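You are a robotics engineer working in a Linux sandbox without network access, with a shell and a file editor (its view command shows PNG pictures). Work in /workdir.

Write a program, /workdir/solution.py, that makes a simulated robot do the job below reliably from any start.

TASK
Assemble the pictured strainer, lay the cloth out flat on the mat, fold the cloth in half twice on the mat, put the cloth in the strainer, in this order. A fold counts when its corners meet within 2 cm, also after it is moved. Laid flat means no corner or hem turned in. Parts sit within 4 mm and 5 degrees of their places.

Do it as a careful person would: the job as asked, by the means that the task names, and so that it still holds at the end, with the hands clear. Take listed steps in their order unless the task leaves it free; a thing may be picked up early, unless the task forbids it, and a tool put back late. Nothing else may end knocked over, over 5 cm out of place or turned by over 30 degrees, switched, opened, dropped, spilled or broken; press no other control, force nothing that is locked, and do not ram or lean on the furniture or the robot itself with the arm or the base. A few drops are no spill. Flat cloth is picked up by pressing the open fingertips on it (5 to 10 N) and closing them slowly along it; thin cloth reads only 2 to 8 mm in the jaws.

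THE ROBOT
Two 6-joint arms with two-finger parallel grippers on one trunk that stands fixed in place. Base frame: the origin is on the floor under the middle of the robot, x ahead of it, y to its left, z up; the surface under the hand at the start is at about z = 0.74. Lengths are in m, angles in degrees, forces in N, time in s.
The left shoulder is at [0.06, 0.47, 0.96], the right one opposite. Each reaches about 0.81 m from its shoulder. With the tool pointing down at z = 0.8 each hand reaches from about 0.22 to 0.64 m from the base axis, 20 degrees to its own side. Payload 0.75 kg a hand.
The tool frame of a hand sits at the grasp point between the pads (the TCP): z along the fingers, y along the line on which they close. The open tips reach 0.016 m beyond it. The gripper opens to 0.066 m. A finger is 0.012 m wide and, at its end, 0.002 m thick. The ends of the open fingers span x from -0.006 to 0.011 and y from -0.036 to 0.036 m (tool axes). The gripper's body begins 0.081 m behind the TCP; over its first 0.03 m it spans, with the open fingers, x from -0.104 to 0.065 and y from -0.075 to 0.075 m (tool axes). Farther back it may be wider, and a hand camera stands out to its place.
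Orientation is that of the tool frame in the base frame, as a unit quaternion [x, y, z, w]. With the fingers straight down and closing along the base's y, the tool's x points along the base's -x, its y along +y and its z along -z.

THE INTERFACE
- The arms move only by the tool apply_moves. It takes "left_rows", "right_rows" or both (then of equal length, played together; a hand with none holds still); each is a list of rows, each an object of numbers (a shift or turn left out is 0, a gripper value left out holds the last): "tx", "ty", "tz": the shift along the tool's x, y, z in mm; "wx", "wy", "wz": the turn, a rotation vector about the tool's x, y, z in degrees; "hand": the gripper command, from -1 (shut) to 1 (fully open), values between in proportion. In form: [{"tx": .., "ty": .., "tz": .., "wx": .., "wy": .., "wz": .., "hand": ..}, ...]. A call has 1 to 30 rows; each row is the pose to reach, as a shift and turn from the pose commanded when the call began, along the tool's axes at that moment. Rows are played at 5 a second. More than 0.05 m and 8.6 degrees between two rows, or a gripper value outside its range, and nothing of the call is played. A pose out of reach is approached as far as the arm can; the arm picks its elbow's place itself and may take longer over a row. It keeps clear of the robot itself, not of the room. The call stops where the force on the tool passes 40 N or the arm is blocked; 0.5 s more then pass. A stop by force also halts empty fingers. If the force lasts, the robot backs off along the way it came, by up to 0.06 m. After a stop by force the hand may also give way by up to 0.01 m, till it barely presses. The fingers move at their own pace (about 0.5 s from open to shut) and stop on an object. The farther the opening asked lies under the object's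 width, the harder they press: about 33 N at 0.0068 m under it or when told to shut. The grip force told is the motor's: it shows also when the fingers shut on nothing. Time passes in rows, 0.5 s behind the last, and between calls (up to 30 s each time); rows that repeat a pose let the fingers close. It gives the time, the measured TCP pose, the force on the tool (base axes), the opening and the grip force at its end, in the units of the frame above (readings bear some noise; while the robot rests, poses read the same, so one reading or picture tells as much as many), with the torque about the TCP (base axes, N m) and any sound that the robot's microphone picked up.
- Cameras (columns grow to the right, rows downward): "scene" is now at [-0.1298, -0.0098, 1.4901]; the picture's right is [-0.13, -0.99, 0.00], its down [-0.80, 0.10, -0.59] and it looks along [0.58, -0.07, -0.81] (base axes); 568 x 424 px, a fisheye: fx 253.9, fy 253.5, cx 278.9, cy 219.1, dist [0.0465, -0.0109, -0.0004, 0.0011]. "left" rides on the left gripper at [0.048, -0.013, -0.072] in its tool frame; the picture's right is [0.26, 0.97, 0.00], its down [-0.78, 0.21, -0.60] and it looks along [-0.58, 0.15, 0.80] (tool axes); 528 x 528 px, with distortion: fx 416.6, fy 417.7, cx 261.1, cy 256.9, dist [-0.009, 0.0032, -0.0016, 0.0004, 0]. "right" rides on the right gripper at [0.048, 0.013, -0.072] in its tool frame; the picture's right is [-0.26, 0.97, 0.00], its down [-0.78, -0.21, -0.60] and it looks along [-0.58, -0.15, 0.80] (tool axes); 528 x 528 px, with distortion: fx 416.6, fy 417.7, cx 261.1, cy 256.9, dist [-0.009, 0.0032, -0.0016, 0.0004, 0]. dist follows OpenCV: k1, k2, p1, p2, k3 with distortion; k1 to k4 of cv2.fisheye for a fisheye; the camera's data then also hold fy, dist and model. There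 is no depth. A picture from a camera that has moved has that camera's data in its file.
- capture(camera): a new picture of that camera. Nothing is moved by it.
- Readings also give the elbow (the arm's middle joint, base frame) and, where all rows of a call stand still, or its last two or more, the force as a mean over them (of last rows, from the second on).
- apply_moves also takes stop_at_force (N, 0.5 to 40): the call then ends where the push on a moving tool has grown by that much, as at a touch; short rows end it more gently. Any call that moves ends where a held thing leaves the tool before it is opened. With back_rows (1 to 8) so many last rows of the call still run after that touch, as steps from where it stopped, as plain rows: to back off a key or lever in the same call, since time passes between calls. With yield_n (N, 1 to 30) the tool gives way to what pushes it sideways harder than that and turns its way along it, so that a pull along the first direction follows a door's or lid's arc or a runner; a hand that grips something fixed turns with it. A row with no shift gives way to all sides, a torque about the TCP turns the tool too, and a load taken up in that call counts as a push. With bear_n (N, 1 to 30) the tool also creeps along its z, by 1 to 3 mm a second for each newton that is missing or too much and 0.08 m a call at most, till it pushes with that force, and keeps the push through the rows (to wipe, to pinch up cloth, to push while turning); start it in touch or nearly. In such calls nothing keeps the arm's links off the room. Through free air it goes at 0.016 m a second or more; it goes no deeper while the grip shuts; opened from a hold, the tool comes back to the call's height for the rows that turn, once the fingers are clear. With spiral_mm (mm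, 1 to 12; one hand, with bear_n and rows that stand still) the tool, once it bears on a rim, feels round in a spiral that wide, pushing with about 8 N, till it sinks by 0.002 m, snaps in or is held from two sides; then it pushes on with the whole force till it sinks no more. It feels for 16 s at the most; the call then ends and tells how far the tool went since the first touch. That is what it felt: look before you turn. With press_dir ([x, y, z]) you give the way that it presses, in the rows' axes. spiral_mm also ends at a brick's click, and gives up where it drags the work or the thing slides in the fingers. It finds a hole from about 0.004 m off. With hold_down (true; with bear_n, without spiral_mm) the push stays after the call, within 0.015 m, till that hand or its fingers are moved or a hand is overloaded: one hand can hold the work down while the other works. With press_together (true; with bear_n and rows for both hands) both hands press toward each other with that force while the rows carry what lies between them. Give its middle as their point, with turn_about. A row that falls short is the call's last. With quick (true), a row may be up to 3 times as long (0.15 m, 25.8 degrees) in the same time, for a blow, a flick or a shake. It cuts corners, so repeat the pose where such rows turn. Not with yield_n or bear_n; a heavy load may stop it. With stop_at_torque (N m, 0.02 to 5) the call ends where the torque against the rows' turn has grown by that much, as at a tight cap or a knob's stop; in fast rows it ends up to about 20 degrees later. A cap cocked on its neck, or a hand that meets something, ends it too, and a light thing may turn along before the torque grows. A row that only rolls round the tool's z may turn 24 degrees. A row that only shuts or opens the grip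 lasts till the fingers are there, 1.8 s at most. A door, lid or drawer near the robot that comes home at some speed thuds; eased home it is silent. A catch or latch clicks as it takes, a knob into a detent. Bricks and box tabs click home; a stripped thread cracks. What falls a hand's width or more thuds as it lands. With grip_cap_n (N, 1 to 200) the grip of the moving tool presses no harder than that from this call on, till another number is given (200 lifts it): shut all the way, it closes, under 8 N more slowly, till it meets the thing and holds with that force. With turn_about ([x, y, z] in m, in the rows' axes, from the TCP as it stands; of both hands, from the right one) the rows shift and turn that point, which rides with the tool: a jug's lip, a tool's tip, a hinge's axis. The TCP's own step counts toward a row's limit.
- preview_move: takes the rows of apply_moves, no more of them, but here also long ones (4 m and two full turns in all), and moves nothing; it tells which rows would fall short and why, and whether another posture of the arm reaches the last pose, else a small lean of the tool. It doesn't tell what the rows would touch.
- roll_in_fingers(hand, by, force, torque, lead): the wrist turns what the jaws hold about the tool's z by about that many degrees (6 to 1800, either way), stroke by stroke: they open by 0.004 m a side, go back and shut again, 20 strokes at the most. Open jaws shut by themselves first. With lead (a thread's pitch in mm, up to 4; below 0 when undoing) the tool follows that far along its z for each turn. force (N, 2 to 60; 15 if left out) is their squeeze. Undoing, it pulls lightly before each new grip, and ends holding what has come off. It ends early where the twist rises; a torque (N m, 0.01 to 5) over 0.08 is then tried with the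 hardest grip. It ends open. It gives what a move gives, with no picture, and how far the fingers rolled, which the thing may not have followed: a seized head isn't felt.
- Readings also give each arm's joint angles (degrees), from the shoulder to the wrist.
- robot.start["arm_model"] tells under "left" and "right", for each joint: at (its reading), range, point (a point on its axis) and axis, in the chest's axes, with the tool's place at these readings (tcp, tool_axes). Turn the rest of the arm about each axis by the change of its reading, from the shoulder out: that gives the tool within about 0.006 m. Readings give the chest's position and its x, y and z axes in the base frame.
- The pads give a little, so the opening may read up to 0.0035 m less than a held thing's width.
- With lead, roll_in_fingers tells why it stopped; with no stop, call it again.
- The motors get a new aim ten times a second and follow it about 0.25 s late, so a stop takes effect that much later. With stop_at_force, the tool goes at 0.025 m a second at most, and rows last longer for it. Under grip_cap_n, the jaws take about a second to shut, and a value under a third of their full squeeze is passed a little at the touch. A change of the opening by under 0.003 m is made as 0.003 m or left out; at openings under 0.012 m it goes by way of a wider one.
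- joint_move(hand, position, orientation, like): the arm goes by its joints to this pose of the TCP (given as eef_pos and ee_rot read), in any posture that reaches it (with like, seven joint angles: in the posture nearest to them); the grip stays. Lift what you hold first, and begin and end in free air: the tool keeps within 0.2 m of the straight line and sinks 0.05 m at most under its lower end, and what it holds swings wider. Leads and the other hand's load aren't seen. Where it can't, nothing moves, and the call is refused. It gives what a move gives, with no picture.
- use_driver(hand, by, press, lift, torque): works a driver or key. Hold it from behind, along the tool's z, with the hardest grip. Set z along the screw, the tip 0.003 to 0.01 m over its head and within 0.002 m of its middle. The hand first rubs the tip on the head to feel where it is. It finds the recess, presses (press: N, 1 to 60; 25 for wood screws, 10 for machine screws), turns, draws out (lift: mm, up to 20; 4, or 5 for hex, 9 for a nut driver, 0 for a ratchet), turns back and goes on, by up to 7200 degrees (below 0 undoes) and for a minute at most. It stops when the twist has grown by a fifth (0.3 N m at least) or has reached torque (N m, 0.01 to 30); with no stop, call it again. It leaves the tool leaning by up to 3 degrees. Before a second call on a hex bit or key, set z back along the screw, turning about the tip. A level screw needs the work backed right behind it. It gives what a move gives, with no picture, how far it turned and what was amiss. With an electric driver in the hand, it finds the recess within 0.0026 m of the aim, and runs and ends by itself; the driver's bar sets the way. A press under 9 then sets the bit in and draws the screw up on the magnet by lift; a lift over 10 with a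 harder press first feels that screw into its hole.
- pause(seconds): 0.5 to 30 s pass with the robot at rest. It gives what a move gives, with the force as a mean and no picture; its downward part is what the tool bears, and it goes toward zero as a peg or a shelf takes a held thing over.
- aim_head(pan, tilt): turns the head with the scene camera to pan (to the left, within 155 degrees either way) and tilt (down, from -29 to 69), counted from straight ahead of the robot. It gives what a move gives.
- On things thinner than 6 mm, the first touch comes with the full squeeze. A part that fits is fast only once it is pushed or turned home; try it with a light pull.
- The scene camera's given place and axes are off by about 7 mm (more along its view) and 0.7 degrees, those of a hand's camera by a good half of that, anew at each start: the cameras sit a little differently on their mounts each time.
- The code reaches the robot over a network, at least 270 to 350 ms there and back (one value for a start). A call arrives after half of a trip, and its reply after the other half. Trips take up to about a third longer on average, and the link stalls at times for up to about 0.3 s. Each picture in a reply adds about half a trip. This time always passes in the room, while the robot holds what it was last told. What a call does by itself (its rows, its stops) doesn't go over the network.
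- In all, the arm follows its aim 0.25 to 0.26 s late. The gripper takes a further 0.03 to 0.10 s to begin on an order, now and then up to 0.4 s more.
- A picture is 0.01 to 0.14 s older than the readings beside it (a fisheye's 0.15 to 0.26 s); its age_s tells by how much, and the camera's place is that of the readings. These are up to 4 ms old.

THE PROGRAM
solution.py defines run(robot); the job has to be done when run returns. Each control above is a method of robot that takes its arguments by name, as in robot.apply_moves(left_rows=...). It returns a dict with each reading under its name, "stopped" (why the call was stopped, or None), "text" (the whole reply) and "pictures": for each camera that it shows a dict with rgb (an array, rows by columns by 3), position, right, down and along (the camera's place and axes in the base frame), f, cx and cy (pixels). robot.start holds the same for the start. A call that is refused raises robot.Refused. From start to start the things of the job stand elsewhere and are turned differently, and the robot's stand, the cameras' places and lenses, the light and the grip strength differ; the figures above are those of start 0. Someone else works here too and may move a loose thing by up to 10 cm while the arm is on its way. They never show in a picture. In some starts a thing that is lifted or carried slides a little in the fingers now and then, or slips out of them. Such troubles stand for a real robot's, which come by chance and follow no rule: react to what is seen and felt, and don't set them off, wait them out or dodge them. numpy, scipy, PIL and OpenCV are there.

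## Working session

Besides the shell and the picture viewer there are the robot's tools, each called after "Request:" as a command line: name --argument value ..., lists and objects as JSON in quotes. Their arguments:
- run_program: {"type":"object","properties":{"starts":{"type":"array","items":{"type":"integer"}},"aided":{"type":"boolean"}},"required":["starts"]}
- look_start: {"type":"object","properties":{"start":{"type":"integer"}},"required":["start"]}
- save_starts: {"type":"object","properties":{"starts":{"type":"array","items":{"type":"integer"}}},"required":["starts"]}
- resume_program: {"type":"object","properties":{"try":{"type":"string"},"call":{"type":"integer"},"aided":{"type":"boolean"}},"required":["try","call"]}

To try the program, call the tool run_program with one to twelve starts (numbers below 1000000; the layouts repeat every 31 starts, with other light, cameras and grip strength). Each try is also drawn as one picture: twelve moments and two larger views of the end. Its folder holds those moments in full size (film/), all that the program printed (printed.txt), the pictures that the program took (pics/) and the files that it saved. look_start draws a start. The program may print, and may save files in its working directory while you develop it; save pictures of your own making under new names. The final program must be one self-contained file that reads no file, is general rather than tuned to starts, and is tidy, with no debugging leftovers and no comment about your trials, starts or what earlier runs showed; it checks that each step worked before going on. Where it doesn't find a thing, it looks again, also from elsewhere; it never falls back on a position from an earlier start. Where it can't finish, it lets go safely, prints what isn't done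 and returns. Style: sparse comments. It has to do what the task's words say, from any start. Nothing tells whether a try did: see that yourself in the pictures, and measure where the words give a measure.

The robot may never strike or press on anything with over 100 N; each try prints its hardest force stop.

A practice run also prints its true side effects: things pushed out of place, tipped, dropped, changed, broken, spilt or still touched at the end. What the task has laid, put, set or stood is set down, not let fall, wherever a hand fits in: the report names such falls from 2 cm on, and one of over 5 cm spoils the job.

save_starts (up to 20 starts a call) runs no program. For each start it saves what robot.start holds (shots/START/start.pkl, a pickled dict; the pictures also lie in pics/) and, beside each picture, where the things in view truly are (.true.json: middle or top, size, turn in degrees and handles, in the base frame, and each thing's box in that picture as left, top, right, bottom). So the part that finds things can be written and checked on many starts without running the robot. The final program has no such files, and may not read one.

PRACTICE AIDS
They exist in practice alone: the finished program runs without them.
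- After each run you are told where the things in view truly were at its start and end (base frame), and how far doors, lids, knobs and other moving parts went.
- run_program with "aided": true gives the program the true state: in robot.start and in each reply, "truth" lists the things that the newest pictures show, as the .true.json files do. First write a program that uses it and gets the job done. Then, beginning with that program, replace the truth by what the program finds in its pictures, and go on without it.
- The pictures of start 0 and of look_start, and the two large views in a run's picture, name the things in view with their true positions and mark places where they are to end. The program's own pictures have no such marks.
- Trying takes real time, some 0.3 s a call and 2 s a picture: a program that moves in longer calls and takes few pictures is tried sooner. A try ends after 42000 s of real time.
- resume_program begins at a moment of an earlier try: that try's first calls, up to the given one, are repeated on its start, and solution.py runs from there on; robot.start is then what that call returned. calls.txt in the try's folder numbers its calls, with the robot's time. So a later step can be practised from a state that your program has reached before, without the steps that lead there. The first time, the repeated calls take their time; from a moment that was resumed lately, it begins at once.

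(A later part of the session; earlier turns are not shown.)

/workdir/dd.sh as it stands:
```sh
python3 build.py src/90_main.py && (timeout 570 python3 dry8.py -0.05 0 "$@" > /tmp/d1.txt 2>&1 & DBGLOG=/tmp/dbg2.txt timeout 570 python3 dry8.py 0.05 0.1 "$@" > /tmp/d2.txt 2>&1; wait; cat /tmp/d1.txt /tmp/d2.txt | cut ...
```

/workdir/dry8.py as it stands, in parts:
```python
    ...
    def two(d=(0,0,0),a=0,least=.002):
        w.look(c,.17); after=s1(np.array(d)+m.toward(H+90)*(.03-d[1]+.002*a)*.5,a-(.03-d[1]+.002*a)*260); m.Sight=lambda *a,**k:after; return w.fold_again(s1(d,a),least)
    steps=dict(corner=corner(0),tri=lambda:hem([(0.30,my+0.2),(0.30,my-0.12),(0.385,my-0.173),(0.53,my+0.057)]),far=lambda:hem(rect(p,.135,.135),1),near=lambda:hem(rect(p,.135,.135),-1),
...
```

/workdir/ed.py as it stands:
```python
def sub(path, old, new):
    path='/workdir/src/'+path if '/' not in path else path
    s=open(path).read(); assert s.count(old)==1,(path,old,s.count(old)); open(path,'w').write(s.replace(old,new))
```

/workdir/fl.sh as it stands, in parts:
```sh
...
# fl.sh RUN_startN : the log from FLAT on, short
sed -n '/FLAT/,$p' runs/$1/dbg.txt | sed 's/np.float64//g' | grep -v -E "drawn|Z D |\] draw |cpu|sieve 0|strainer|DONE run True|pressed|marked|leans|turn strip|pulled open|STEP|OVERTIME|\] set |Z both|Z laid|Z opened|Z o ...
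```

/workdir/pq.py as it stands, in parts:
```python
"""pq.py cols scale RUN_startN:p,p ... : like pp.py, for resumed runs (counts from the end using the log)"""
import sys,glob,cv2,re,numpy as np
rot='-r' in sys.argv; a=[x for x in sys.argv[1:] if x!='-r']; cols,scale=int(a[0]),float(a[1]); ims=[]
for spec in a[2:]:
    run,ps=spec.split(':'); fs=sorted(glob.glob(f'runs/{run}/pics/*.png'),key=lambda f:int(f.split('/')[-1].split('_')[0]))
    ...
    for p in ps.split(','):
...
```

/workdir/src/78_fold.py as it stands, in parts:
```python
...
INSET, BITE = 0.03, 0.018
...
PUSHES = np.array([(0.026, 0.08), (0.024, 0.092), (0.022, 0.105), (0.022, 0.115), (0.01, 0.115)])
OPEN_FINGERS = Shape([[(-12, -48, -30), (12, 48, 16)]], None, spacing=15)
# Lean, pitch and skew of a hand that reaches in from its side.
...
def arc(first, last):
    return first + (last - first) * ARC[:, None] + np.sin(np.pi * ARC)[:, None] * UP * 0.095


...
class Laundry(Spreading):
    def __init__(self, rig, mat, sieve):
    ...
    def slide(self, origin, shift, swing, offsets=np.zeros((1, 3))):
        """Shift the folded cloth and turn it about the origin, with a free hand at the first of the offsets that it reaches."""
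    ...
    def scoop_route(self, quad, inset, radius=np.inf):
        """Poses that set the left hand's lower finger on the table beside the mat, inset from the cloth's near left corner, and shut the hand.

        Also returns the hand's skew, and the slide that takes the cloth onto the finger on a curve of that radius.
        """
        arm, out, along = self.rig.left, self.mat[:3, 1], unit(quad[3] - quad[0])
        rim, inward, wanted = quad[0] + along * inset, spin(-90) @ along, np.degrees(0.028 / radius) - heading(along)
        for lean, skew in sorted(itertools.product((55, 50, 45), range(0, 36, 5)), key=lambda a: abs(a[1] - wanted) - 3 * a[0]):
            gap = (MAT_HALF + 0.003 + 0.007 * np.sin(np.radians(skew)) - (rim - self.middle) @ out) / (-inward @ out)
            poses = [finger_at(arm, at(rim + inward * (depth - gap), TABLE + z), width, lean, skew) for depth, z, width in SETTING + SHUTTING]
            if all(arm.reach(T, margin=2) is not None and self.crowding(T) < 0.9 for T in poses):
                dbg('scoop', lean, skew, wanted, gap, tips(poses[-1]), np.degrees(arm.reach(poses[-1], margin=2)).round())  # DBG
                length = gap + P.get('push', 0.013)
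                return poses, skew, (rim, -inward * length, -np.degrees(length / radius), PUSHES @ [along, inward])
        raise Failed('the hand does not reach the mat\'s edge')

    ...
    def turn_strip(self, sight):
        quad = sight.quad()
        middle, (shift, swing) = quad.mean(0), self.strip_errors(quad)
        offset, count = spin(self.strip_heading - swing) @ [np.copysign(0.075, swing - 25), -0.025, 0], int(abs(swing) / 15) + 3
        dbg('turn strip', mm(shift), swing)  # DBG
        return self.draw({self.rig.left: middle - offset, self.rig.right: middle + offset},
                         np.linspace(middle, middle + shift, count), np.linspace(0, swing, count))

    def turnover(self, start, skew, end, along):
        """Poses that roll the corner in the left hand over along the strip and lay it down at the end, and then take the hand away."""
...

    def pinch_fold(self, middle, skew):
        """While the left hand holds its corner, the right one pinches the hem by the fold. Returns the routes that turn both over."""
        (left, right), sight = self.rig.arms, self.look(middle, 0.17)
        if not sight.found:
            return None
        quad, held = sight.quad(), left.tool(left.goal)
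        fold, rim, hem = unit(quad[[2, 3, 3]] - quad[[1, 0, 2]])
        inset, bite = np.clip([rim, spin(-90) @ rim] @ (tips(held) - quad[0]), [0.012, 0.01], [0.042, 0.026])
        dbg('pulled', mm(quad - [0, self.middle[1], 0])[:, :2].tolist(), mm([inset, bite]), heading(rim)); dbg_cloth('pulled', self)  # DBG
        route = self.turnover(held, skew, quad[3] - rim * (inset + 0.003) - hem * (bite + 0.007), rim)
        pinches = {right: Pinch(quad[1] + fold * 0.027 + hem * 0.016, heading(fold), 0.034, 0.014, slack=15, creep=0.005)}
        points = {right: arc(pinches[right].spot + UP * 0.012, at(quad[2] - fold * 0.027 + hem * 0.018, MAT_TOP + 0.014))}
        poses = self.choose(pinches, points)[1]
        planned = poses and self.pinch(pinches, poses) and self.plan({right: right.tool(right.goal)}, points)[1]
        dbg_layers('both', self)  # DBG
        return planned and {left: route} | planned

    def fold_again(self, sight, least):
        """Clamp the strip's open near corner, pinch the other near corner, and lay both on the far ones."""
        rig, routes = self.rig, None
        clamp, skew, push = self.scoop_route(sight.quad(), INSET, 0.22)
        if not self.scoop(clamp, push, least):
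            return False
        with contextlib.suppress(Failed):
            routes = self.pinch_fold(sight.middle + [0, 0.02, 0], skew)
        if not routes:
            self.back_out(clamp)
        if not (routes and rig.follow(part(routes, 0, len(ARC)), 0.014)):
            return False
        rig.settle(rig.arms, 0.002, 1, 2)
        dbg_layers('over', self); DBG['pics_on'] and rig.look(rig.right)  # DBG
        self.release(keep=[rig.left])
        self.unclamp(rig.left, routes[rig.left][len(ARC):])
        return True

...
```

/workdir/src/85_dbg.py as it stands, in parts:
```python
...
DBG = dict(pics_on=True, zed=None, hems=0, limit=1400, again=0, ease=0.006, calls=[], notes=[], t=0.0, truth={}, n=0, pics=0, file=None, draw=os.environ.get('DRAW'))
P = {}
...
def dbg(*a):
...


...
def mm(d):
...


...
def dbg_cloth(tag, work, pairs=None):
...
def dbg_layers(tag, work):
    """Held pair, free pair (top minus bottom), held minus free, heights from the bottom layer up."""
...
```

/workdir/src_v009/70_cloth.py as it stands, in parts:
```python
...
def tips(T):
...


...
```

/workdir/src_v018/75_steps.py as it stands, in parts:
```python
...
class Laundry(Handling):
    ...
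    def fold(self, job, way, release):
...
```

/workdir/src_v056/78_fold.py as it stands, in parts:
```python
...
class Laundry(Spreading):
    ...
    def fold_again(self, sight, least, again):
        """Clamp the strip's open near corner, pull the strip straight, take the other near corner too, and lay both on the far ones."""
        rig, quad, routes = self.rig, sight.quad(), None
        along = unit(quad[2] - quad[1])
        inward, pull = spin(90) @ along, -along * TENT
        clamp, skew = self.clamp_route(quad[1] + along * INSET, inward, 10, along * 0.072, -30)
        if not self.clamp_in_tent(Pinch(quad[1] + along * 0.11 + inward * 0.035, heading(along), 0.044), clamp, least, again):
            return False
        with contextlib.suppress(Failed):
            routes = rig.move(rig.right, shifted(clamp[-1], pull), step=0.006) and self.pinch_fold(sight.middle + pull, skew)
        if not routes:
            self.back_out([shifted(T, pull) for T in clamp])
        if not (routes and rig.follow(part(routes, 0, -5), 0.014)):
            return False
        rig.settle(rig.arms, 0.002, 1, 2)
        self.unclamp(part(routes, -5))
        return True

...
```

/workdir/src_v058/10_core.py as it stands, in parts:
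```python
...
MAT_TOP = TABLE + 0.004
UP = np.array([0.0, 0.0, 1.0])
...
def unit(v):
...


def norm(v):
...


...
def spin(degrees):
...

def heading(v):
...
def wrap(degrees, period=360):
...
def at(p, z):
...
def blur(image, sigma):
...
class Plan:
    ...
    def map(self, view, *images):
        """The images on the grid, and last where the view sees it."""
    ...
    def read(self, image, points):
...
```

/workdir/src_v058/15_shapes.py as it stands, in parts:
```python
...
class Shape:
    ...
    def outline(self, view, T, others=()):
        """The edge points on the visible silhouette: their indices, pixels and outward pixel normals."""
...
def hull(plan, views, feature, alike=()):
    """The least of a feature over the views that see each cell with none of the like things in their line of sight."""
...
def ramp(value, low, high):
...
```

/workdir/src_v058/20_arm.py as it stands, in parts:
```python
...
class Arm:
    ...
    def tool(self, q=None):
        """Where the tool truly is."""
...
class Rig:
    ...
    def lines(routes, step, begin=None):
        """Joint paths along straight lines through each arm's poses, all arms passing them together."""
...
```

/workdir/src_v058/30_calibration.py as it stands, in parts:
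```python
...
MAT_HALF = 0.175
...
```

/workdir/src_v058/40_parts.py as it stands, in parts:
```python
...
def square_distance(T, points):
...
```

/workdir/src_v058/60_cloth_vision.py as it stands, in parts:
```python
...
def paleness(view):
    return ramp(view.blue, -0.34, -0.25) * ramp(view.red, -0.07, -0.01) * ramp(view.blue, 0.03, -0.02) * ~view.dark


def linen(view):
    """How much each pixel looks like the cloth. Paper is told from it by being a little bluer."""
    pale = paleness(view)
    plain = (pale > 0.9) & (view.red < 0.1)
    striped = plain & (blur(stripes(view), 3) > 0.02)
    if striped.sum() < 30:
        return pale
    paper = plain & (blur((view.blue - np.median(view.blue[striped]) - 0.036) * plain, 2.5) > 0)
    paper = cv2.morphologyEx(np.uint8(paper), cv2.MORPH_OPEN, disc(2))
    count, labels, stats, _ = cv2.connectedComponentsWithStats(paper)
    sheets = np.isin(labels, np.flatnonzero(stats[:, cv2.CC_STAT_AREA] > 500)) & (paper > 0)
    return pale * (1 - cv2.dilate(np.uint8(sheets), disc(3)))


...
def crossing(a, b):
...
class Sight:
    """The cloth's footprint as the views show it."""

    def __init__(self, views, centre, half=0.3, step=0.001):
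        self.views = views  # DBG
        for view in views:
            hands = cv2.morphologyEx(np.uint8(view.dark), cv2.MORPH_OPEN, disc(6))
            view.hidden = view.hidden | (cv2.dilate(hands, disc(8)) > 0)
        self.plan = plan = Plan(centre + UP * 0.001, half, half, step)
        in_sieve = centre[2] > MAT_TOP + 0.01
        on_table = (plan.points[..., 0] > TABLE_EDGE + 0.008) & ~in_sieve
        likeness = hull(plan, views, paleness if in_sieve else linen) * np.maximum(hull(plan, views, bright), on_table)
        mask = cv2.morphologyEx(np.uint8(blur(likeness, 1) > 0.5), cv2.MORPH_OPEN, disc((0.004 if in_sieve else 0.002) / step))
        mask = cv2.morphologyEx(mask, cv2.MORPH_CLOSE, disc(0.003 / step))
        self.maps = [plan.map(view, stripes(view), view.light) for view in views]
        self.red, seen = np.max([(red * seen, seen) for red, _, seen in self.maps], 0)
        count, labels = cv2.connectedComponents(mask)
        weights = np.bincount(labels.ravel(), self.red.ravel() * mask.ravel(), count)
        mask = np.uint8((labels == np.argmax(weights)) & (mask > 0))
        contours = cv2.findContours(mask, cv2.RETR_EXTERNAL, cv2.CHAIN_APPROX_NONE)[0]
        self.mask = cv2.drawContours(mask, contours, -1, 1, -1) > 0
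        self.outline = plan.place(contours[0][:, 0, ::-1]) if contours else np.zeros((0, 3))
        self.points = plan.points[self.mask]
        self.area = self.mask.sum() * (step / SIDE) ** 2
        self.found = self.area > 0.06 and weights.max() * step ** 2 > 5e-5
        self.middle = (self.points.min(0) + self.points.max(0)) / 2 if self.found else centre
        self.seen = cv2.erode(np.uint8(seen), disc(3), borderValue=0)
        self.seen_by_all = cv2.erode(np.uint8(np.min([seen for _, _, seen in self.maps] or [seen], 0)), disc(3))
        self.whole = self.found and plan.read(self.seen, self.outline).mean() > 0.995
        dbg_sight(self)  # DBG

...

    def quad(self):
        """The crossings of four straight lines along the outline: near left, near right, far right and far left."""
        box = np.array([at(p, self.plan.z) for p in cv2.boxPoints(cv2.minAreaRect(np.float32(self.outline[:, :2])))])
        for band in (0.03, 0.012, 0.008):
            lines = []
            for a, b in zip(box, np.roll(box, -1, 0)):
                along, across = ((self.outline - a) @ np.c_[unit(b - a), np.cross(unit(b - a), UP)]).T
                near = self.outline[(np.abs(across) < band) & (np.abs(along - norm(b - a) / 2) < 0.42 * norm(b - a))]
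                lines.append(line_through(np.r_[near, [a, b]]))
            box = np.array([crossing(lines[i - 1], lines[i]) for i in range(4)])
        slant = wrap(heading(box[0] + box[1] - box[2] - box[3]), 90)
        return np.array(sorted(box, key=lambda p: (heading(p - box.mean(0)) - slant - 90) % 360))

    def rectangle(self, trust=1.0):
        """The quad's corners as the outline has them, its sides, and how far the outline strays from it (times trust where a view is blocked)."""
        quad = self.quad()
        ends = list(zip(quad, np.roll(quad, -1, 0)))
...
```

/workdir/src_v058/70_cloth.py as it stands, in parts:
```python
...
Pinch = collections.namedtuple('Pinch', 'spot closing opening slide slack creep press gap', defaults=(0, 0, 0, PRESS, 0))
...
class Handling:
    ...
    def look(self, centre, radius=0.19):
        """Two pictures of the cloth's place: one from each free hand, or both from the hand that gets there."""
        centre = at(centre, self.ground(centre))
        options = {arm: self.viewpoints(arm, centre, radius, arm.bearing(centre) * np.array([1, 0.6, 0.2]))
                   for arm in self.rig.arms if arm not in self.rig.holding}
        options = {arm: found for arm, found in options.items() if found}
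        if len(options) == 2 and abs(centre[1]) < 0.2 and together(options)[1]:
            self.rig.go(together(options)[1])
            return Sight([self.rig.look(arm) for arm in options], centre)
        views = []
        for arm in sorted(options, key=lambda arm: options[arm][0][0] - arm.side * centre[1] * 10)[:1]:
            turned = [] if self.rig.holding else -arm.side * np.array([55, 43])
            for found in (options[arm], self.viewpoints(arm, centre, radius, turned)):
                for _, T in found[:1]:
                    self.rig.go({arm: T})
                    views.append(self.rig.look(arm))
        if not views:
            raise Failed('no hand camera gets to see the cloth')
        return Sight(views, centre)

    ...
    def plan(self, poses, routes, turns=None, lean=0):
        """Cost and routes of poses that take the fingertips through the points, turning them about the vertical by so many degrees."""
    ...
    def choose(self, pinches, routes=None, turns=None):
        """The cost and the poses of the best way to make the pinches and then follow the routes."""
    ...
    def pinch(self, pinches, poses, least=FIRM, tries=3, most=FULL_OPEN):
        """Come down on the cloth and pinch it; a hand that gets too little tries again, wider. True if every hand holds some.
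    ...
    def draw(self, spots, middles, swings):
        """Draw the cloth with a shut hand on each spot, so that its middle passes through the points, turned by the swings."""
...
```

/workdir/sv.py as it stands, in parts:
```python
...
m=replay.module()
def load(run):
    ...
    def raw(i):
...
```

```bash
cd /workdir && python3 - <<'E'
from ed import sub
f='60_cloth_vision.py'
sub(f,"""    return ramp(view.blue, -0.34, -0.25) * ramp(view.red, -0.07, -0.01) * ramp(view.blue, 0.03, -0.02) * ~view.dark
""","""    glare = ramp(blur(np.float32(view.raw[..., 0]), 1), 238, 248)
    return ramp(view.blue, -0.34, -0.25) * np.maximum(ramp(view.red, -0.07, -0.01) * ramp(view.blue, 0.03, -0.02), glare) * ~view.dark
""")
sub(f,"""    paper = plain & (blur((view.blue - np.median(view.blue[striped]) - 0.036) * plain, 2.5) > 0)
""","""    bluer = view.blue - np.median(view.blue[striped]) - 0.03 * ramp(np.float32(view.raw[..., 1]), 232, 250)
    paper = plain & (blur((bluer - 0.036) * plain, 2.5) > 0)
""")
sub(f,"def __init__(self, views, centre, half=0.3, step=0.001):","def __init__(self, views, centre, mat, half=0.3, step=0.001):")
sub(f,"""        likeness = hull(plan, views, paleness if in_sieve else linen) * np.maximum(hull(plan, views, bright), on_table)
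""","""        likeness = np.where(in_sieve | (square_distance(mat, plan.points) < MAT_HALF - 0.003), hull(plan, views, paleness), hull(plan, views, linen))
        likeness = likeness * np.maximum(hull(plan, views, bright), on_table)
""")
sub(f,'''    def quad(self):
        """The crossings of four straight lines along the outline: near left, near right, far right and far left."""
        box = np.array([at(p, self.plan.z) for p in cv2.boxPoints(cv2.minAreaRect(np.float32(self.outline[:, :2])))])
        for band in (0.03, 0.012, 0.008):
''','''    def fitted(self, box):
        """The crossings of four straight lines along the outline, near the sides of the box."""
        for band in (0.03, 0.012, 0.008):
''')
sub(f,"""            box = np.array([crossing(lines[i - 1], lines[i]) for i in range(4)])
""",'''            box = np.array([crossing(lines[i - 1], lines[i]) for i in range(4)])
        return box

    def quad(self):
        """The corners of the four-sided figure that fits the outline: near left, near right, far right and far left."""
        box = self.fitted(np.array([at(p, self.plan.z) for p in cv2.boxPoints(cv2.minAreaRect(np.float32(self.outline[:, :2])))]))
''')
sub(f,"slant = wrap(heading(box[0] + box[1] - box[2] - box[3]), 90)","slant = wrap(heading(box[0] + box[1] - box[2] - box[3]) + 12, 90) - 12")
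f='70_cloth.py'
sub(f,"for arm in options], centre)","for arm in options], centre, self.mat)")
sub(f,"return Sight(views, centre)","return Sight(views, centre, self.mat)")
f='78_fold.py'
s=open('src/'+f).read()
a=s.index("    def pinch_fold("); b=s.index("    def fold_again(")
s=s[:a]+'''    def pinch_fold(self, expected, skew):
        """While the left hand holds its corner, the right one pinches the hem by the fold. Returns the routes that turn both over."""
        (left, right), sight = self.rig.arms, self.look(expected.mean(0), 0.17)
        if not sight.found:
            return None
        quad, held = sight.fitted(expected), left.tool(left.goal)
        along = unit(quad[2] + quad[3] - quad[0] - quad[1])
        out, travel = spin(90) @ along, along * P.get('travel', 0.21)
        dbg('pulled', mm(quad - [0, self.middle[1], 0])[:, :2].tolist(), mm(quad[1] - expected[1])[:2], mm([along, out] @ (tips(held) - quad[1])), heading(expected[3] - expected[0]), heading(along)); dbg_cloth('pulled', self)  # DBG
        if norm(quad[1] - expected[1]) > 0.025:
            return None
        route = self.turnover(held, skew, tips(held) + travel - out * 0.005, along)
        pinches = {right: Pinch(quad[1] + along * 0.027 + out * 0.016, heading(along), 0.034, 0.014, slack=15, creep=0.005)}
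        points = {right: arc(pinches[right].spot + UP * 0.012, at(pinches[right].spot + travel - out * 0.002, MAT_TOP + 0.014))}
        poses = self.choose(pinches, points)[1]
        planned = poses and self.pinch(pinches, poses) and self.plan({right: right.tool(right.goal)}, points)[1]
        dbg_layers('both', self)  # DBG
        return planned and {left: route} | planned

'''+s[b:]
open('src/'+f,'w').write(s)
sub(f,"""        rig, routes = self.rig, None
        clamp, skew, push = self.scoop_route(sight.quad(), INSET, 0.22)
""","""        rig, quad, routes = self.rig, sight.quad(), None
        clamp, skew, push = self.scoop_route(quad, INSET, 0.2)
""")
sub(f,"routes = self.pinch_fold(sight.middle + [0, 0.02, 0], skew)","routes = self.pinch_fold(push.origin + push.shift + (quad - push.origin) @ spin(push.swing).T, skew)")
sub(f,"return poses, skew, (rim, -inward","return poses, skew, Push(rim, -inward")
sub(f,"OPEN_FINGERS = ","Push = collections.namedtuple('Push', 'origin shift swing offsets')\nOPEN_FINGERS = ")
sub(f,"* UP * 0.095","* UP * 0.09")
sub(f,"""        offset, count = spin(self.strip_heading - swing) @ [np.copysign(0.075, swing - 25), -0.025, 0], int(abs(swing) / 15) + 3
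        dbg('turn strip', mm(shift), swing)  # DBG
        return self.draw({self.rig.left: middle - offset, self.rig.right: middle + offset},
                         np.linspace(middle, middle + shift, count), np.linspace(0, swing, count))
""","""        shares = np.linspace(0, 1, int(abs(swing) / 15) + 3)
        dbg('turn strip', mm(shift), swing)  # DBG
        for length in np.copysign(0.075, swing - 25) * np.array([1, -1]):
            offset = spin(self.strip_heading - swing) @ [length, -0.025, 0]
            with contextlib.suppress(Failed):
                return self.draw({self.rig.left: middle - offset, self.rig.right: middle + offset}, middle + np.outer(shares, shift), swing * shares)
        return self.slide(middle, shift, swing)
""")
E
grep -n "def square_distance" -A4 src/*.py; python3 build.py src/90_main.py; cat > an61.py <<'E'
"""re-run the Sights of a run with the present code; compare with the logged areas"""
from sv import *
import glob,re
from multiprocessing import Pool
def one(run):
    m.dbg=lambda *a:None
    mat,get,out=load(run); res=[]
    old={int(a):float(b) for a,b in re.findall(r'p(\d+)\] (?:area|folded\? \d|square\?) ([\d.]+)',open(f'runs/{run}/dbg.txt').read())}
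    for i,vs,centre,c in out:
        if i in old:
            s=m.Sight([get(j) for j in vs],centre-m.UP*0.001,mat)
            res.append((run,i,old[i],round(s.area,4)))
    return res
runs=[d[5:] for r in sys.argv[1:] for d in glob.glob(f'runs/{r}_start*')]
R=sum(Pool(4).map(one,runs),[]); print(len(R))
for r in R:
    if abs(r[2]-r[3])>0.004: print(r)
E
time python3 an61.py 058 056
```

```text
src/40_parts.py:101:def square_distance(T, points):
src/40_parts.py-102-    return np.abs(apply(inverse(T), points)[..., :2]).max(-1)
src/40_parts.py-103-
src/40_parts.py-104-
src/40_parts.py-105-def rails_on_table(views, dish, mat, count, others):
304
('058_start69', 68, 0.7756, np.float64(0.8728))
('058_start69', 79, 0.4998, np.float64(0.5381))
real	1m22.186s
user	1m22.299s
sys	1m17.380s
```

```bash
cd /workdir && sed -i 's/m.Sight=lambda \*a,\*\*k:after/m.Sight=lambda *a,**k:after/' dry8.py; (sh dd.sh two turn 2>&1 | grep -v " True ") ; for s in 62 64 66 67 73; do echo == $s; grep -E "STATE|STEP|square\?|SQUARED|diagonal|FLAT" runs/058_start$s/dbg.txt | sed '/FLAT/q' | cut -c1-150 | awk '/STEP/{printf "   %s\n",$5;next}{print}' | grep -v square_up; done; python3 pq.py 4 0.7 058_start66:67,68,70,71 058_start62:76,77,79,80
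```

```text
-0.05 two_back False rows 105 cpu 0.8 {'jump': 0.131, 'gap': 0.01}
0.0 two_back False rows 89 cpu 0.6 {'jump': 0.22, 'gap': 0.025}
0.05 two_back False rows 88 cpu 0.6 {'jump': 0.204, 'gap': 0.045}
0.1 two_back False rows 84 cpu 0.7 {'jump': 0.225, 'gap': 0.015}
== 62
[254 421s p62] STATE open 0.27 top 0.786 [[650, 353, -3], [635, 253, -3], [608, 136, 4], [621, 334, 3]] sides [101 121 198  35]
   open_out
[274 460s p67] STATE open 0.26 top 0.793 [[505, -8, 1], [327, 49, 9], [333, 90, 5], [316, 10, 1]] sides [186  42  82 189]
   open_out
[328 595s p71] STATE open 0.38 top 0.791 [[529, -103, 17], [426, 147, 3], [575, 167, 1], [483, 134, 5]] sides [270 150  98 242]
   lay_by_corners
[352 648s p73] STATE open 0.76 top 0.772 [[507, -115, 17], [531, 149, 14], [308, 134, 7], [347, -137, 1]] sides [265 224 275 162]
   lay_by_corners
[371 694s p75] STATE open 0.97 top 0.76 [[334, -147, 10], [307, 126, 1], [580, 146, 3], [585, -112, 16]] sides [274 274 258 253]
[371 694s p75] square? 1.0312 [277. 269. 272. 275.] 0.0068
[371 694s p75] diagonal 1 -0.002 0
[380 714s p75] diagonal 0 0.002 0
[392 736s p77] SQUARED open 0.98 top 0.759 [[332, -146, 9], [304, 128, 1], [580, 147, 1], [589, -114, 15]] sides [275 277 261 259]
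[392 736s p77] square? 1.0413 [278. 271. 272. 276.] 0.0083
[392 736s p77] square? 1.0413 [278. 271. 272. 276.] 0.0083
[392 736s p77] FLAT open 0.98 top 0.759 [[332, -146, 9], [304, 128, 1], [580, 147, 1], [589, -114, 15]] sides [275 277 261 259]
== 64
[215 356s p51] STATE open 0.27 top 0.8 [[642, 373, -3], [642, 283, 0], [532, 179, -2], [579, 333, 18]] sides [ 90 151 163  77]
   open_out
[303 535s p57] STATE open 0.63 top 0.769 [[570, 131, 1], [350, 40, 2], [452, -204, 10], [571, -94, 12]] sides [238 265 162 225]
   lay_by_corners
[306 539s p59] STATE open 0.63 top 0.769 [[570, 131, 1], [350, 40, 2], [452, -204, 10], [571, -94, 12]] sides [238 265 162 225]
   open_out
[367 669s p64] STATE open 0.87 top 0.774 [[319, 85, 1], [553, 108, 19], [545, -150, 30], [353, -191, -1]] sides [236 258 198 278]
   lay_by_corners
[387 717s p66] STATE open 0.93 top 0.76 [[576, 113, 16], [314, 104, 1], [326, -172, 6], [578, -160, 16]] sides [263 276 252 273]
[387 717s p66] square? 1.0228 [271. 271. 273. 274.] 0.011
[387 717s p66] diagonal 0 -0.0035 0
[397 739s p66] diagonal 1 0.0035 0.0105
[414 769s p70] SQUARED open 0.94 top 0.76 [[578, 110, 9], [307, 96, 1], [318, -180, 4], [578, -163, 16]] sides [271 276 261 273]
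[414 769s p70] square? 1.0412 [274. 272. 276. 274.] 0.0067
[414 769s p70] diagonal 0 0.0043 0.0113
[431 800s p74] SQUARED open 0.96 top 0.759 [[574, 116, 9], [301, 101, 1], [318, -175, 5], [585, -151, 10]] sides [273 276 268 267]
[431 800s p74] square? 1.0545 [275. 275. 278. 276.] 0.0075
[431 800s p74] square? 1.0545 [275. 275. 278. 276.] 0.0075
[431 800s p74] FLAT open 0.96 top 0.759 [[574, 116, 9], [301, 101, 1], [318, -175, 5], [585, -151, 10]] sides [273 276 268 267]
== 66
[232 403s p54] STATE open 0.28 top 0.797 [[685, 383, -3], [681, 282, -3], [569, 248, -3], [621, 357, 21]] sides [101 116 123  73]
   open_out
[324 618s p60] STATE open 0.73 top 0.775 [[548, 100, 1], [586, -152, 12], [322, -119, 10], [416, 114, 1]] sides [255 266 252 134]
   lay_by_corners
[345 674s p62] STATE open 0.97 top 0.764 [[342, -193, 14], [577, -147, 20], [562, 119, 1], [303, 66, 10]] sides [240 267 264 262]
[345 674s p62] square? 1.0308 [269. 269. 279. 281.] 0.0118
   draw_on_mat
[362 703s p64] SQUARED open 0.98 top 0.764 [[313, -160, 14], [557, -152, 20], [582, 115, 1], [317, 103, 9]] sides [244 269 264 263]
[362 703s p64] square? 1.0387 [270. 272. 278. 281.] 0.0113
[362 703s p64] diagonal 1 -0.0046 0
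[370 724s p64] diagonal 0 0.0046 0.0116
[387 755s p68] SQUARED open 1.0 top 0.761 [[308, -156, 14], [561, -154, 17], [578, 118, 1], [308, 113, 10]] sides [253 273 270 269]
[387 755s p68] square? 1.0574 [274. 275. 281. 281.] 0.0101
[387 755s p68] square? 1.0574 [274. 275. 281. 281.] 0.0101
[387 755s p68] FLAT open 1.0 top 0.761 [[308, -156, 14], [561, -154, 17], [578, 118, 1], [308, 113, 10]] sides [253 273 270 269]
== 67
[303 512s p73] STATE open 0.22 top 0.815 [[663, 376, -3], [645, 278, -3], [602, 172, 2], [648, 361, 21]] sides [101 114 195  33]
   open_out
[393 697s p79] STATE open 0.25 top 0.789 [[554, 162, 1], [598, -71, 11], [584, -109, 5], [560, 136, 15]] sides [238  41 247  30]
   open_out
[435 785s p85] STATE open 0.91 top 0.768 [[573, 117, 24], [316, 128, 9], [299, -139, 5], [520, -76, 8]] sides [258 267 230 200]
   lay_by_corners
[455 837s p87] STATE open 0.96 top 0.761 [[301, 151, 10], [571, 144, 13], [569, -122, 16], [304, -119, 8]] sides [270 266 265 270]
[455 837s p87] square? 1.0467 [271. 281. 273. 276.] 0.0073
[455 837s p87] diagonal 0 -0.0062 0
[465 859s p87] diagonal 1 0.0062 0.0132
[482 887s p91] SQUARED open 0.98 top 0.759 [[296, 148, 5], [572, 144, 4], [567, -129, 14], [297, -127, 8]] sides [276 273 270 275]
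[482 887s p91] square? 1.0646 [273. 281. 277. 278.] 0.0076
[482 887s p91] diagonal 1 0.0037 0.0107
[499 916s p95] SQUARED open 1.0 top 0.758 [[294, 146, 5], [571, 141, 4], [564, -133, 14], [293, -130, 8]] sides [277 274 271 276]
[499 916s p95] square? 1.0678 [273. 282. 277. 278.] 0.007
[499 916s p95] square? 1.0678 [273. 282. 277. 278.] 0.007
[499 916s p95] FLAT open 1.0 top 0.758 [[294, 146, 5], [571, 141, 4], [564, -133, 14], [293, -130, 8]] sides [277 274 271 276]
== 73
[248 428s p53] STATE open 0.23 top 0.812 [[639, 388, -3], [616, 292, -3], [566, 201, -1], [608, 358, -2]] sides [ 99 104 163  43]
   open_out
[350 648s p61] STATE open 0.47 top 0.772 [[606, 95, 3], [564, -134, 1], [494, -150, 2], [464, -32, 1]] sides [233  72 122 191]
   open_out
[410 778s p66] STATE open 0.85 top 0.775 [[564, 94, 1], [563, -141, 4], [289, -152, 1], [296, 59, 2]] sides [235 274 211 270]
   lay_by_corners
[431 828s p68] STATE open 0.89 top 0.765 [[307, -168, 1], [546, -156, 19], [541, 114, 9], [302, 104, 2]] sides [240 270 239 272]
   lay_by_corners
[453 890s p72] STATE open 0.97 top 0.76 [[568, -155, 9], [299, -155, 1], [298, 122, 1], [543, 101, 16]] sides [269 277 246 257]
[453 890s p72] square? 1.0574 [278. 280. 272. 278.] 0.0108
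[453 890s p72] diagonal 0 -0.004 0
[463 912s p72] diagonal 1 0.004 0.011
[479 940s p76] SQUARED open 0.99 top 0.762 [[566, -162, 4], [291, -161, 1], [295, 116, 1], [558, 109, 18]] sides [275 277 264 271]
[479 940s p76] square? 1.0785 [277. 281. 280. 279.] 0.0057
[479 940s p76] square? 1.0785 [277. 281. 280. 279.] 0.0057
[479 940s p76] FLAT open 0.99 top 0.762 [[566, -162, 4], [291, -161, 1], [295, 116, 1], [558, 109, 18]] sides [275 277 264 271]
```

View /workdir/v/a.png

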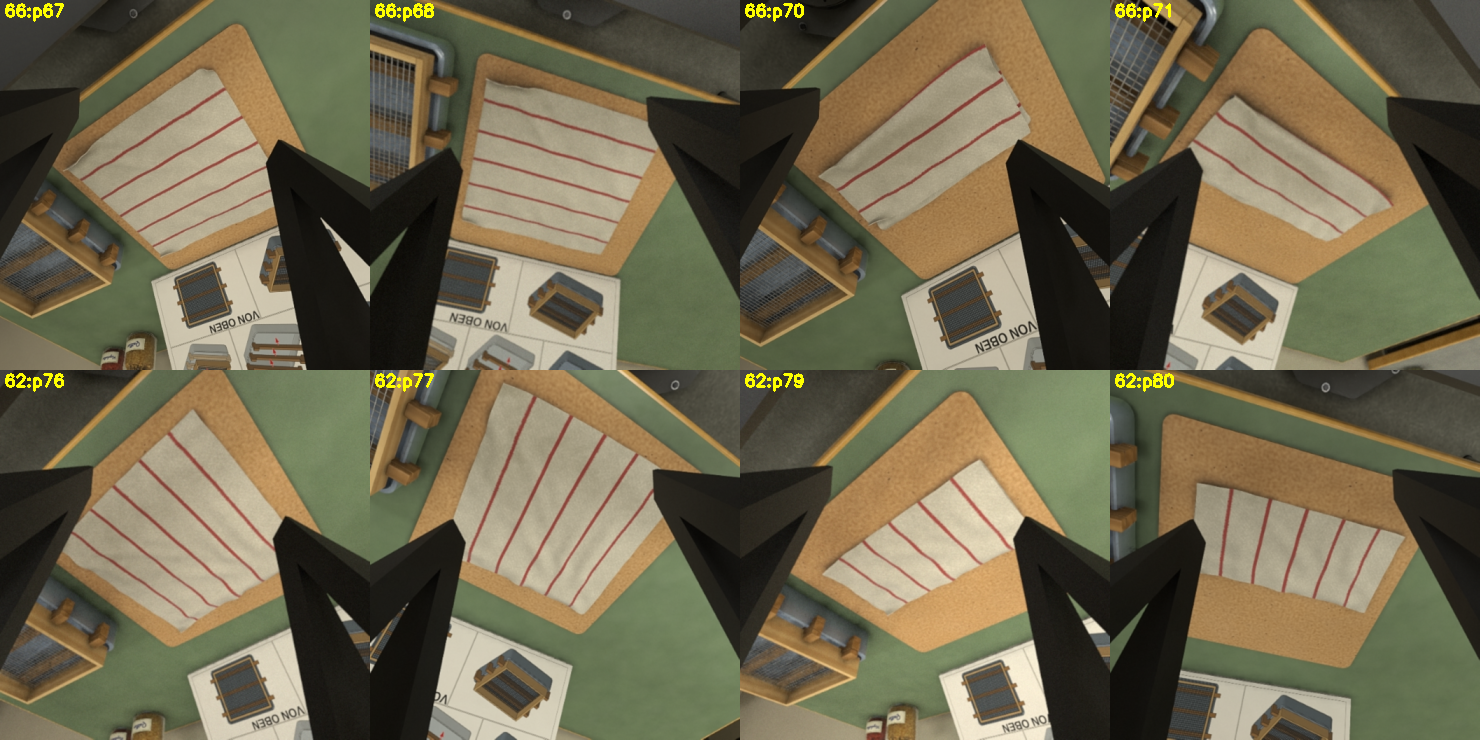

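Request:
run_program --starts '[93,94,95,99,100,101,103,105,107,108]' --aided true

```text
start 93: the program ran to its end; ended at 866 s after 457 calls; force stops 0; side effects: none; picture: runs/059_start93/film.png
truly, at the start (base frame, m): bearer rail middle [0.568, -0.399, 0.757], turned -91.0 degrees; bearer rail middle [0.756, -0.447, 0.757], turned -93.0 degrees; bearer rail middle [0.659, -0.173, 0.757], turned -86.0 degrees; strainer middle [0.387, 0.274, 0.758], turned -86.0 degrees; cloth middle [0.605, 0.208, 0.757], its own corners [[0.647, 0.301, 0.741], [0.632, 0.202, 0.741], [0.604, 0.084, 0.748], [0.618, 0.283, 0.747]], 27% lying open; mat top [0.453, -0.05, 0.744], turned 90.0 degrees; strain sieve top [0.387, 0.274, 0.751], turned -86.0 degrees; stoneware dish middle [0.398, -0.375, 0.765], turned -90.0 degrees
truly, at the end (base frame, m): bearer rail middle [0.323, -0.375, 0.791], turned -90.0 degrees; bearer rail middle [0.472, -0.375, 0.791], turned -90.0 degrees; bearer rail middle [0.397, -0.375, 0.791], turned -90.0 degrees; strainer middle [0.397, -0.376, 0.809], turned -90.0 degrees; cloth middle [0.397, -0.384, 0.811], its own corners [[0.318, -0.434, 0.815], [0.33, -0.438, 0.827], [0.333, -0.432, 0.825], [0.327, -0.435, 0.806]], 25% lying open; mat top [0.453, -0.05, 0.744], turned 90.0 degrees; strain sieve top [0.397, -0.376, 0.802], turned -90.0 degrees; stoneware dish middle [0.398, -0.375, 0.765], turned -90.0 degrees

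start 94: the program ran to its end; ended at 1345 s after 739 calls; force stops 0; side effects: none; picture: runs/059_start94/film.png
truly, at the start (base frame, m): bearer rail middle [0.558, -0.252, 0.757], turned -96.0 degrees; bearer rail middle [0.716, -0.315, 0.757], turned -87.0 degrees; bearer rail middle [0.633, -0.25, 0.757], turned -81.0 degrees; strainer middle [0.381, 0.395, 0.758], turned -84.0 degrees; cloth middle [0.584, 0.402, 0.755], its own corners [[0.677, 0.468, 0.742], [0.644, 0.372, 0.741], [0.53, 0.336, 0.741], [0.572, 0.469, 0.774]], 31% lying open; mat top [0.453, 0.1, 0.744], turned 90.0 degrees; strain sieve top [0.381, 0.395, 0.751], turned -84.0 degrees; leaflet middle [0.819, 0.089, 0.873], turned -89.0 degrees
truly, at the end (base frame, m): bearer rail middle [0.324, -0.224, 0.791], turned -90.0 degrees; bearer rail middle [0.473, -0.224, 0.791], turned -90.0 degrees; bearer rail middle [0.399, -0.224, 0.791], turned -90.0 degrees; strainer middle [0.399, -0.223, 0.809], turned -90.0 degrees; cloth middle [0.399, -0.225, 0.809], its own corners [[0.335, -0.289, 0.803], [0.336, -0.284, 0.816], [0.328, -0.266, 0.803], [0.335, -0.284, 0.817]], 25% lying open; mat top [0.453, 0.1, 0.744], turned 90.0 degrees; strain sieve top [0.399, -0.223, 0.802], turned -90.0 degrees; stoneware dish middle [0.398, -0.225, 0.765], turned -90.0 degrees

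start 95: the program ran to its end; ended at 792 s after 406 calls; force stops 0; side effects: none; picture: runs/059_start95/film.png
truly, at the start (base frame, m): bearer rail middle [0.565, -0.299, 0.757], turned -91.0 degrees; bearer rail middle [0.603, -0.27, 0.757], turned -90.0 degrees; bearer rail middle [0.685, -0.237, 0.757], turned -92.0 degrees; strainer middle [0.386, 0.444, 0.758], turned -179.0 degrees; cloth middle [0.571, 0.336, 0.757], its own corners [[0.643, 0.421, 0.741], [0.642, 0.331, 0.744], [0.532, 0.228, 0.742], [0.58, 0.382, 0.762]], 27% lying open; mat top [0.453, 0.05, 0.744], turned 90.0 degrees; strain sieve top [0.386, 0.444, 0.751], turned -179.0 degrees
truly, at the end (base frame, m): bearer rail middle [0.322, -0.274, 0.791], turned -90.0 degrees; bearer rail middle [0.397, -0.274, 0.791], turned -90.0 degrees; bearer rail middle [0.472, -0.275, 0.791], turned -90.0 degrees; strainer middle [0.396, -0.275, 0.809], turned 90.0 degrees; cloth middle [0.512, 0.098, 0.749], its own corners [[0.592, 0.143, 0.753], [0.584, 0.149, 0.745], [0.593, 0.133, 0.752], [0.592, 0.134, 0.745]], 26% lying open; mat top [0.453, 0.05, 0.744], turned 90.0 degrees; strain sieve top [0.396, -0.275, 0.802], turned -90.0 degrees; stoneware dish middle [0.398, -0.275, 0.765], turned -90.0 degrees; leaflet middle [0.794, 0.161, 0.873], turned -94.0 degrees

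start 99: the program ran to its end; ended at 1090 s after 560 calls; force stops 0; side effects: none; picture: runs/059_start99/film.png
truly, at the start (base frame, m): bearer rail middle [0.552, -0.373, 0.757], turned -87.0 degrees; bearer rail middle [0.603, -0.385, 0.757], turned -89.0 degrees; bearer rail middle [0.682, -0.332, 0.757], turned -92.0 degrees; strainer middle [0.375, 0.322, 0.758], turned 84.0 degrees; cloth middle [0.613, 0.262, 0.758], its own corners [[0.685, 0.328, 0.741], [0.648, 0.24, 0.741], [0.573, 0.196, 0.749], [0.603, 0.34, 0.757]], 23% lying open; mat top [0.453, -0.05, 0.744], turned 90.0 degrees; strain sieve top [0.375, 0.322, 0.751], turned 84.0 degrees; stoneware dish middle [0.398, -0.375, 0.765], turned -90.0 degrees
truly, at the end (base frame, m): bearer rail middle [0.322, -0.374, 0.791], turned -90.0 degrees; bearer rail middle [0.472, -0.375, 0.791], turned -90.0 degrees; bearer rail middle [0.397, -0.376, 0.791], turned -90.0 degrees; strainer middle [0.397, -0.375, 0.809], turned 90.0 degrees; cloth middle [0.395, -0.382, 0.81], its own corners [[0.326, -0.431, 0.826], [0.327, -0.434, 0.826], [0.32, -0.435, 0.82], [0.332, -0.44, 0.809]], 26% lying open; mat top [0.453, -0.05, 0.744], turned 90.0 degrees; strain sieve top [0.397, -0.375, 0.802], turned -90.0 degrees; stoneware dish middle [0.398, -0.375, 0.765], turned -90.0 degrees

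start 100: the program ran to its end; ended at 1281 s after 646 calls; force stops 0; side effects: none; picture: runs/059_start100/film.png
truly, at the start (base frame, m): bearer rail middle [0.558, -0.435, 0.757], turned -92.0 degrees; bearer rail middle [0.603, -0.37, 0.757], turned -90.0 degrees; bearer rail middle [0.653, -0.29, 0.757], turned -98.0 degrees; strainer middle [0.385, 0.282, 0.758], turned -84.0 degrees; cloth middle [0.596, 0.263, 0.756], its own corners [[0.646, 0.353, 0.741], [0.627, 0.245, 0.741], [0.562, 0.154, 0.741], [0.618, 0.323, 0.742]], 25% lying open; mat top [0.453, -0.05, 0.744], turned 90.0 degrees; strain sieve top [0.385, 0.282, 0.751], turned -84.0 degrees
truly, at the end (base frame, m): bearer rail middle [0.323, -0.374, 0.791], turned -90.0 degrees; bearer rail middle [0.398, -0.374, 0.791], turned -90.0 degrees; bearer rail middle [0.473, -0.374, 0.791], turned -90.0 degrees; strainer middle [0.399, -0.374, 0.809], turned -90.0 degrees; cloth middle [0.4, -0.381, 0.81], its own corners [[0.32, -0.432, 0.808], [0.323, -0.432, 0.806], [0.33, -0.427, 0.811], [0.332, -0.436, 0.81]], 25% lying open; mat top [0.453, -0.05, 0.744], turned 90.0 degrees; strain sieve top [0.399, -0.374, 0.802], turned -90.0 degrees; stoneware dish middle [0.398, -0.375, 0.765], turned -90.0 degrees

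start 101: the program ran to its end; ended at 1218 s after 651 calls; force stops 0; side effects: none; picture: runs/059_start101/film.png
truly, at the start (base frame, m): bearer rail middle [0.551, -0.399, 0.757], turned -88.0 degrees; bearer rail middle [0.601, -0.373, 0.757], turned -92.0 degrees; bearer rail middle [0.677, -0.373, 0.757], turned -80.0 degrees; strainer middle [0.381, 0.253, 0.758], turned -94.0 degrees; cloth middle [0.566, 0.271, 0.756], its own corners [[0.646, 0.341, 0.741], [0.645, 0.252, 0.747], [0.518, 0.185, 0.741], [0.494, 0.319, 0.783]], 31% lying open; mat top [0.453, -0.05, 0.744], turned 90.0 degrees; strain sieve top [0.381, 0.253, 0.751], turned -94.0 degrees; stoneware dish middle [0.398, -0.375, 0.765], turned -90.0 degrees
truly, at the end (base frame, m): bearer rail middle [0.323, -0.376, 0.791], turned -90.0 degrees; bearer rail middle [0.398, -0.375, 0.791], turned -90.0 degrees; bearer rail middle [0.473, -0.375, 0.791], turned -90.0 degrees; strainer middle [0.399, -0.374, 0.809], turned -90.0 degrees; cloth middle [0.399, -0.382, 0.811], its own corners [[0.328, -0.433, 0.812], [0.326, -0.437, 0.803], [0.325, -0.436, 0.805], [0.328, -0.437, 0.807]], 24% lying open; mat top [0.453, -0.05, 0.744], turned 90.0 degrees; strain sieve top [0.399, -0.374, 0.802], turned -90.0 degrees; stoneware dish middle [0.398, -0.375, 0.765], turned -90.0 degrees

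start 103: the program ran to its end; ended at 850 s after 450 calls; force stops 0; side effects: none; picture: runs/059_start103/film.png
truly, at the start (base frame, m): bearer rail middle [0.553, -0.378, 0.757], turned -89.0 degrees; bearer rail middle [0.626, -0.403, 0.757], turned -81.0 degrees; bearer rail middle [0.718, -0.412, 0.757], turned 87.0 degrees; strainer middle [0.389, 0.314, 0.758], turned 0.0 degrees; cloth middle [0.626, 0.264, 0.758], its own corners [[0.682, 0.347, 0.741], [0.649, 0.247, 0.741], [0.588, 0.17, 0.761], [0.64, 0.342, 0.743]], 25% lying open; mat top [0.453, -0.05, 0.744], turned 90.0 degrees; strain sieve top [0.389, 0.314, 0.751], turned 0.0 degrees; stoneware dish middle [0.398, -0.375, 0.765], turned -90.0 degrees; leaflet middle [0.742, -0.034, 0.873], turned -95.0 degrees
truly, at the end (base frame, m): bearer rail middle [0.323, -0.374, 0.791], turned -90.0 degrees; bearer rail middle [0.399, -0.374, 0.791], turned -90.0 degrees; bearer rail middle [0.474, -0.374, 0.791], turned 90.0 degrees; strainer middle [0.398, -0.373, 0.809], turned -90.0 degrees; cloth middle [0.398, -0.383, 0.807], its own corners [[0.334, -0.435, 0.814], [0.334, -0.441, 0.809], [0.322, -0.447, 0.806], [0.324, -0.45, 0.805]], 26% lying open; mat top [0.453, -0.05, 0.744], turned 90.0 degrees; strain sieve top [0.398, -0.373, 0.802], turned -90.0 degrees; stoneware dish middle [0.398, -0.375, 0.765], turned -90.0 degrees

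start 105: the program ran to its end; ended at 871 s after 452 calls; force stops 0; side effects: none; picture: runs/059_start105/film.png
truly, at the start (base frame, m): bearer rail middle [0.56, -0.265, 0.757], turned -93.0 degrees; bearer rail middle [0.609, -0.264, 0.757], turned -89.0 degrees; bearer rail middle [0.651, -0.279, 0.757], turned -91.0 degrees; strainer middle [0.383, 0.339, 0.758], turned -87.0 degrees; cloth middle [0.575, 0.386, 0.759], its own corners [[0.629, 0.476, 0.741], [0.616, 0.379, 0.741], [0.563, 0.301, 0.741], [0.611, 0.422, 0.762]], 26% lying open; mat top [0.453, 0.05, 0.744], turned 90.0 degrees; strain sieve top [0.383, 0.339, 0.751], turned -87.0 degrees
truly, at the end (base frame, m): bearer rail middle [0.323, -0.274, 0.791], turned -90.0 degrees; bearer rail middle [0.397, -0.274, 0.791], turned -90.0 degrees; bearer rail middle [0.472, -0.274, 0.791], turned -90.0 degrees; strainer middle [0.397, -0.275, 0.809], turned -90.0 degrees; cloth middle [0.397, -0.278, 0.812], its own corners [[0.332, -0.332, 0.822], [0.34, -0.338, 0.82], [0.319, -0.33, 0.816], [0.335, -0.334, 0.804]], 25% lying open; mat top [0.453, 0.05, 0.744], turned 90.0 degrees; strain sieve top [0.397, -0.275, 0.802], turned -90.0 degrees; stoneware dish middle [0.398, -0.275, 0.765], turned -90.0 degrees

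start 107: the program ran to its end; ended at 988 s after 512 calls; force stops 0; side effects: none; picture: runs/059_start107/film.png
truly, at the start (base frame, m): bearer rail middle [0.566, -0.297, 0.757], turned -89.0 degrees; bearer rail middle [0.612, -0.285, 0.757], turned -88.0 degrees; bearer rail middle [0.657, -0.26, 0.757], turned -87.0 degrees; strainer middle [0.379, 0.383, 0.758], turned 1.0 degrees; cloth middle [0.571, 0.336, 0.757], its own corners [[0.643, 0.421, 0.741], [0.642, 0.331, 0.744], [0.532, 0.228, 0.742], [0.58, 0.382, 0.762]], 27% lying open; mat top [0.453, 0.05, 0.744], turned 90.0 degrees; strain sieve top [0.379, 0.383, 0.751], turned 1.0 degrees
truly, at the end (base frame, m): bearer rail middle [0.322, -0.274, 0.791], turned -90.0 degrees; bearer rail middle [0.397, -0.274, 0.791], turned -90.0 degrees; bearer rail middle [0.472, -0.275, 0.791], turned -90.0 degrees; strainer middle [0.397, -0.275, 0.809], turned -90.0 degrees; cloth middle [0.398, -0.282, 0.807], its own corners [[0.324, -0.335, 0.809], [0.323, -0.337, 0.809], [0.325, -0.341, 0.805], [0.323, -0.33, 0.811]], 26% lying open; mat top [0.453, 0.05, 0.744], turned 90.0 degrees; strain sieve top [0.397, -0.275, 0.802], turned -90.0 degrees; stoneware dish middle [0.398, -0.275, 0.765], turned -90.0 degrees

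start 108: the program ran to its end; ended at 877 s after 457 calls; force stops 0; side effects: none; picture: runs/059_start108/film.png
truly, at the start (base frame, m): bearer rail middle [0.557, -0.347, 0.757], turned -93.0 degrees; bearer rail middle [0.614, -0.312, 0.757], turned -91.0 degrees; bearer rail middle [0.648, -0.32, 0.757], turned -90.0 degrees; strainer middle [0.375, 0.356, 0.758], turned -86.0 degrees; cloth middle [0.566, 0.329, 0.757], its own corners [[0.644, 0.415, 0.741], [0.633, 0.318, 0.746], [0.521, 0.264, 0.741], [0.547, 0.348, 0.784]], 30% lying open; mat top [0.453, 0.0, 0.744], turned 90.0 degrees; strain sieve top [0.375, 0.356, 0.751], turned -86.0 degrees
truly, at the end (base frame, m): bearer rail middle [0.324, -0.325, 0.791], turned -90.0 degrees; bearer rail middle [0.399, -0.325, 0.791], turned -90.0 degrees; bearer rail middle [0.474, -0.326, 0.791], turned -90.0 degrees; strainer middle [0.399, -0.325, 0.809], turned -90.0 degrees; cloth middle [0.506, 0.076, 0.749], its own corners [[0.58, 0.125, 0.756], [0.596, 0.102, 0.745], [0.596, 0.102, 0.75], [0.584, 0.126, 0.747]], 28% lying open; mat top [0.453, 0.0, 0.744], turned 90.0 degrees; strain sieve top [0.399, -0.325, 0.802], turned -90.0 degrees; stoneware dish middle [0.398, -0.325, 0.765], turned -90.0 degrees; leaflet middle [0.782, -0.074, 0.873], turned -87.0 degrees
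```

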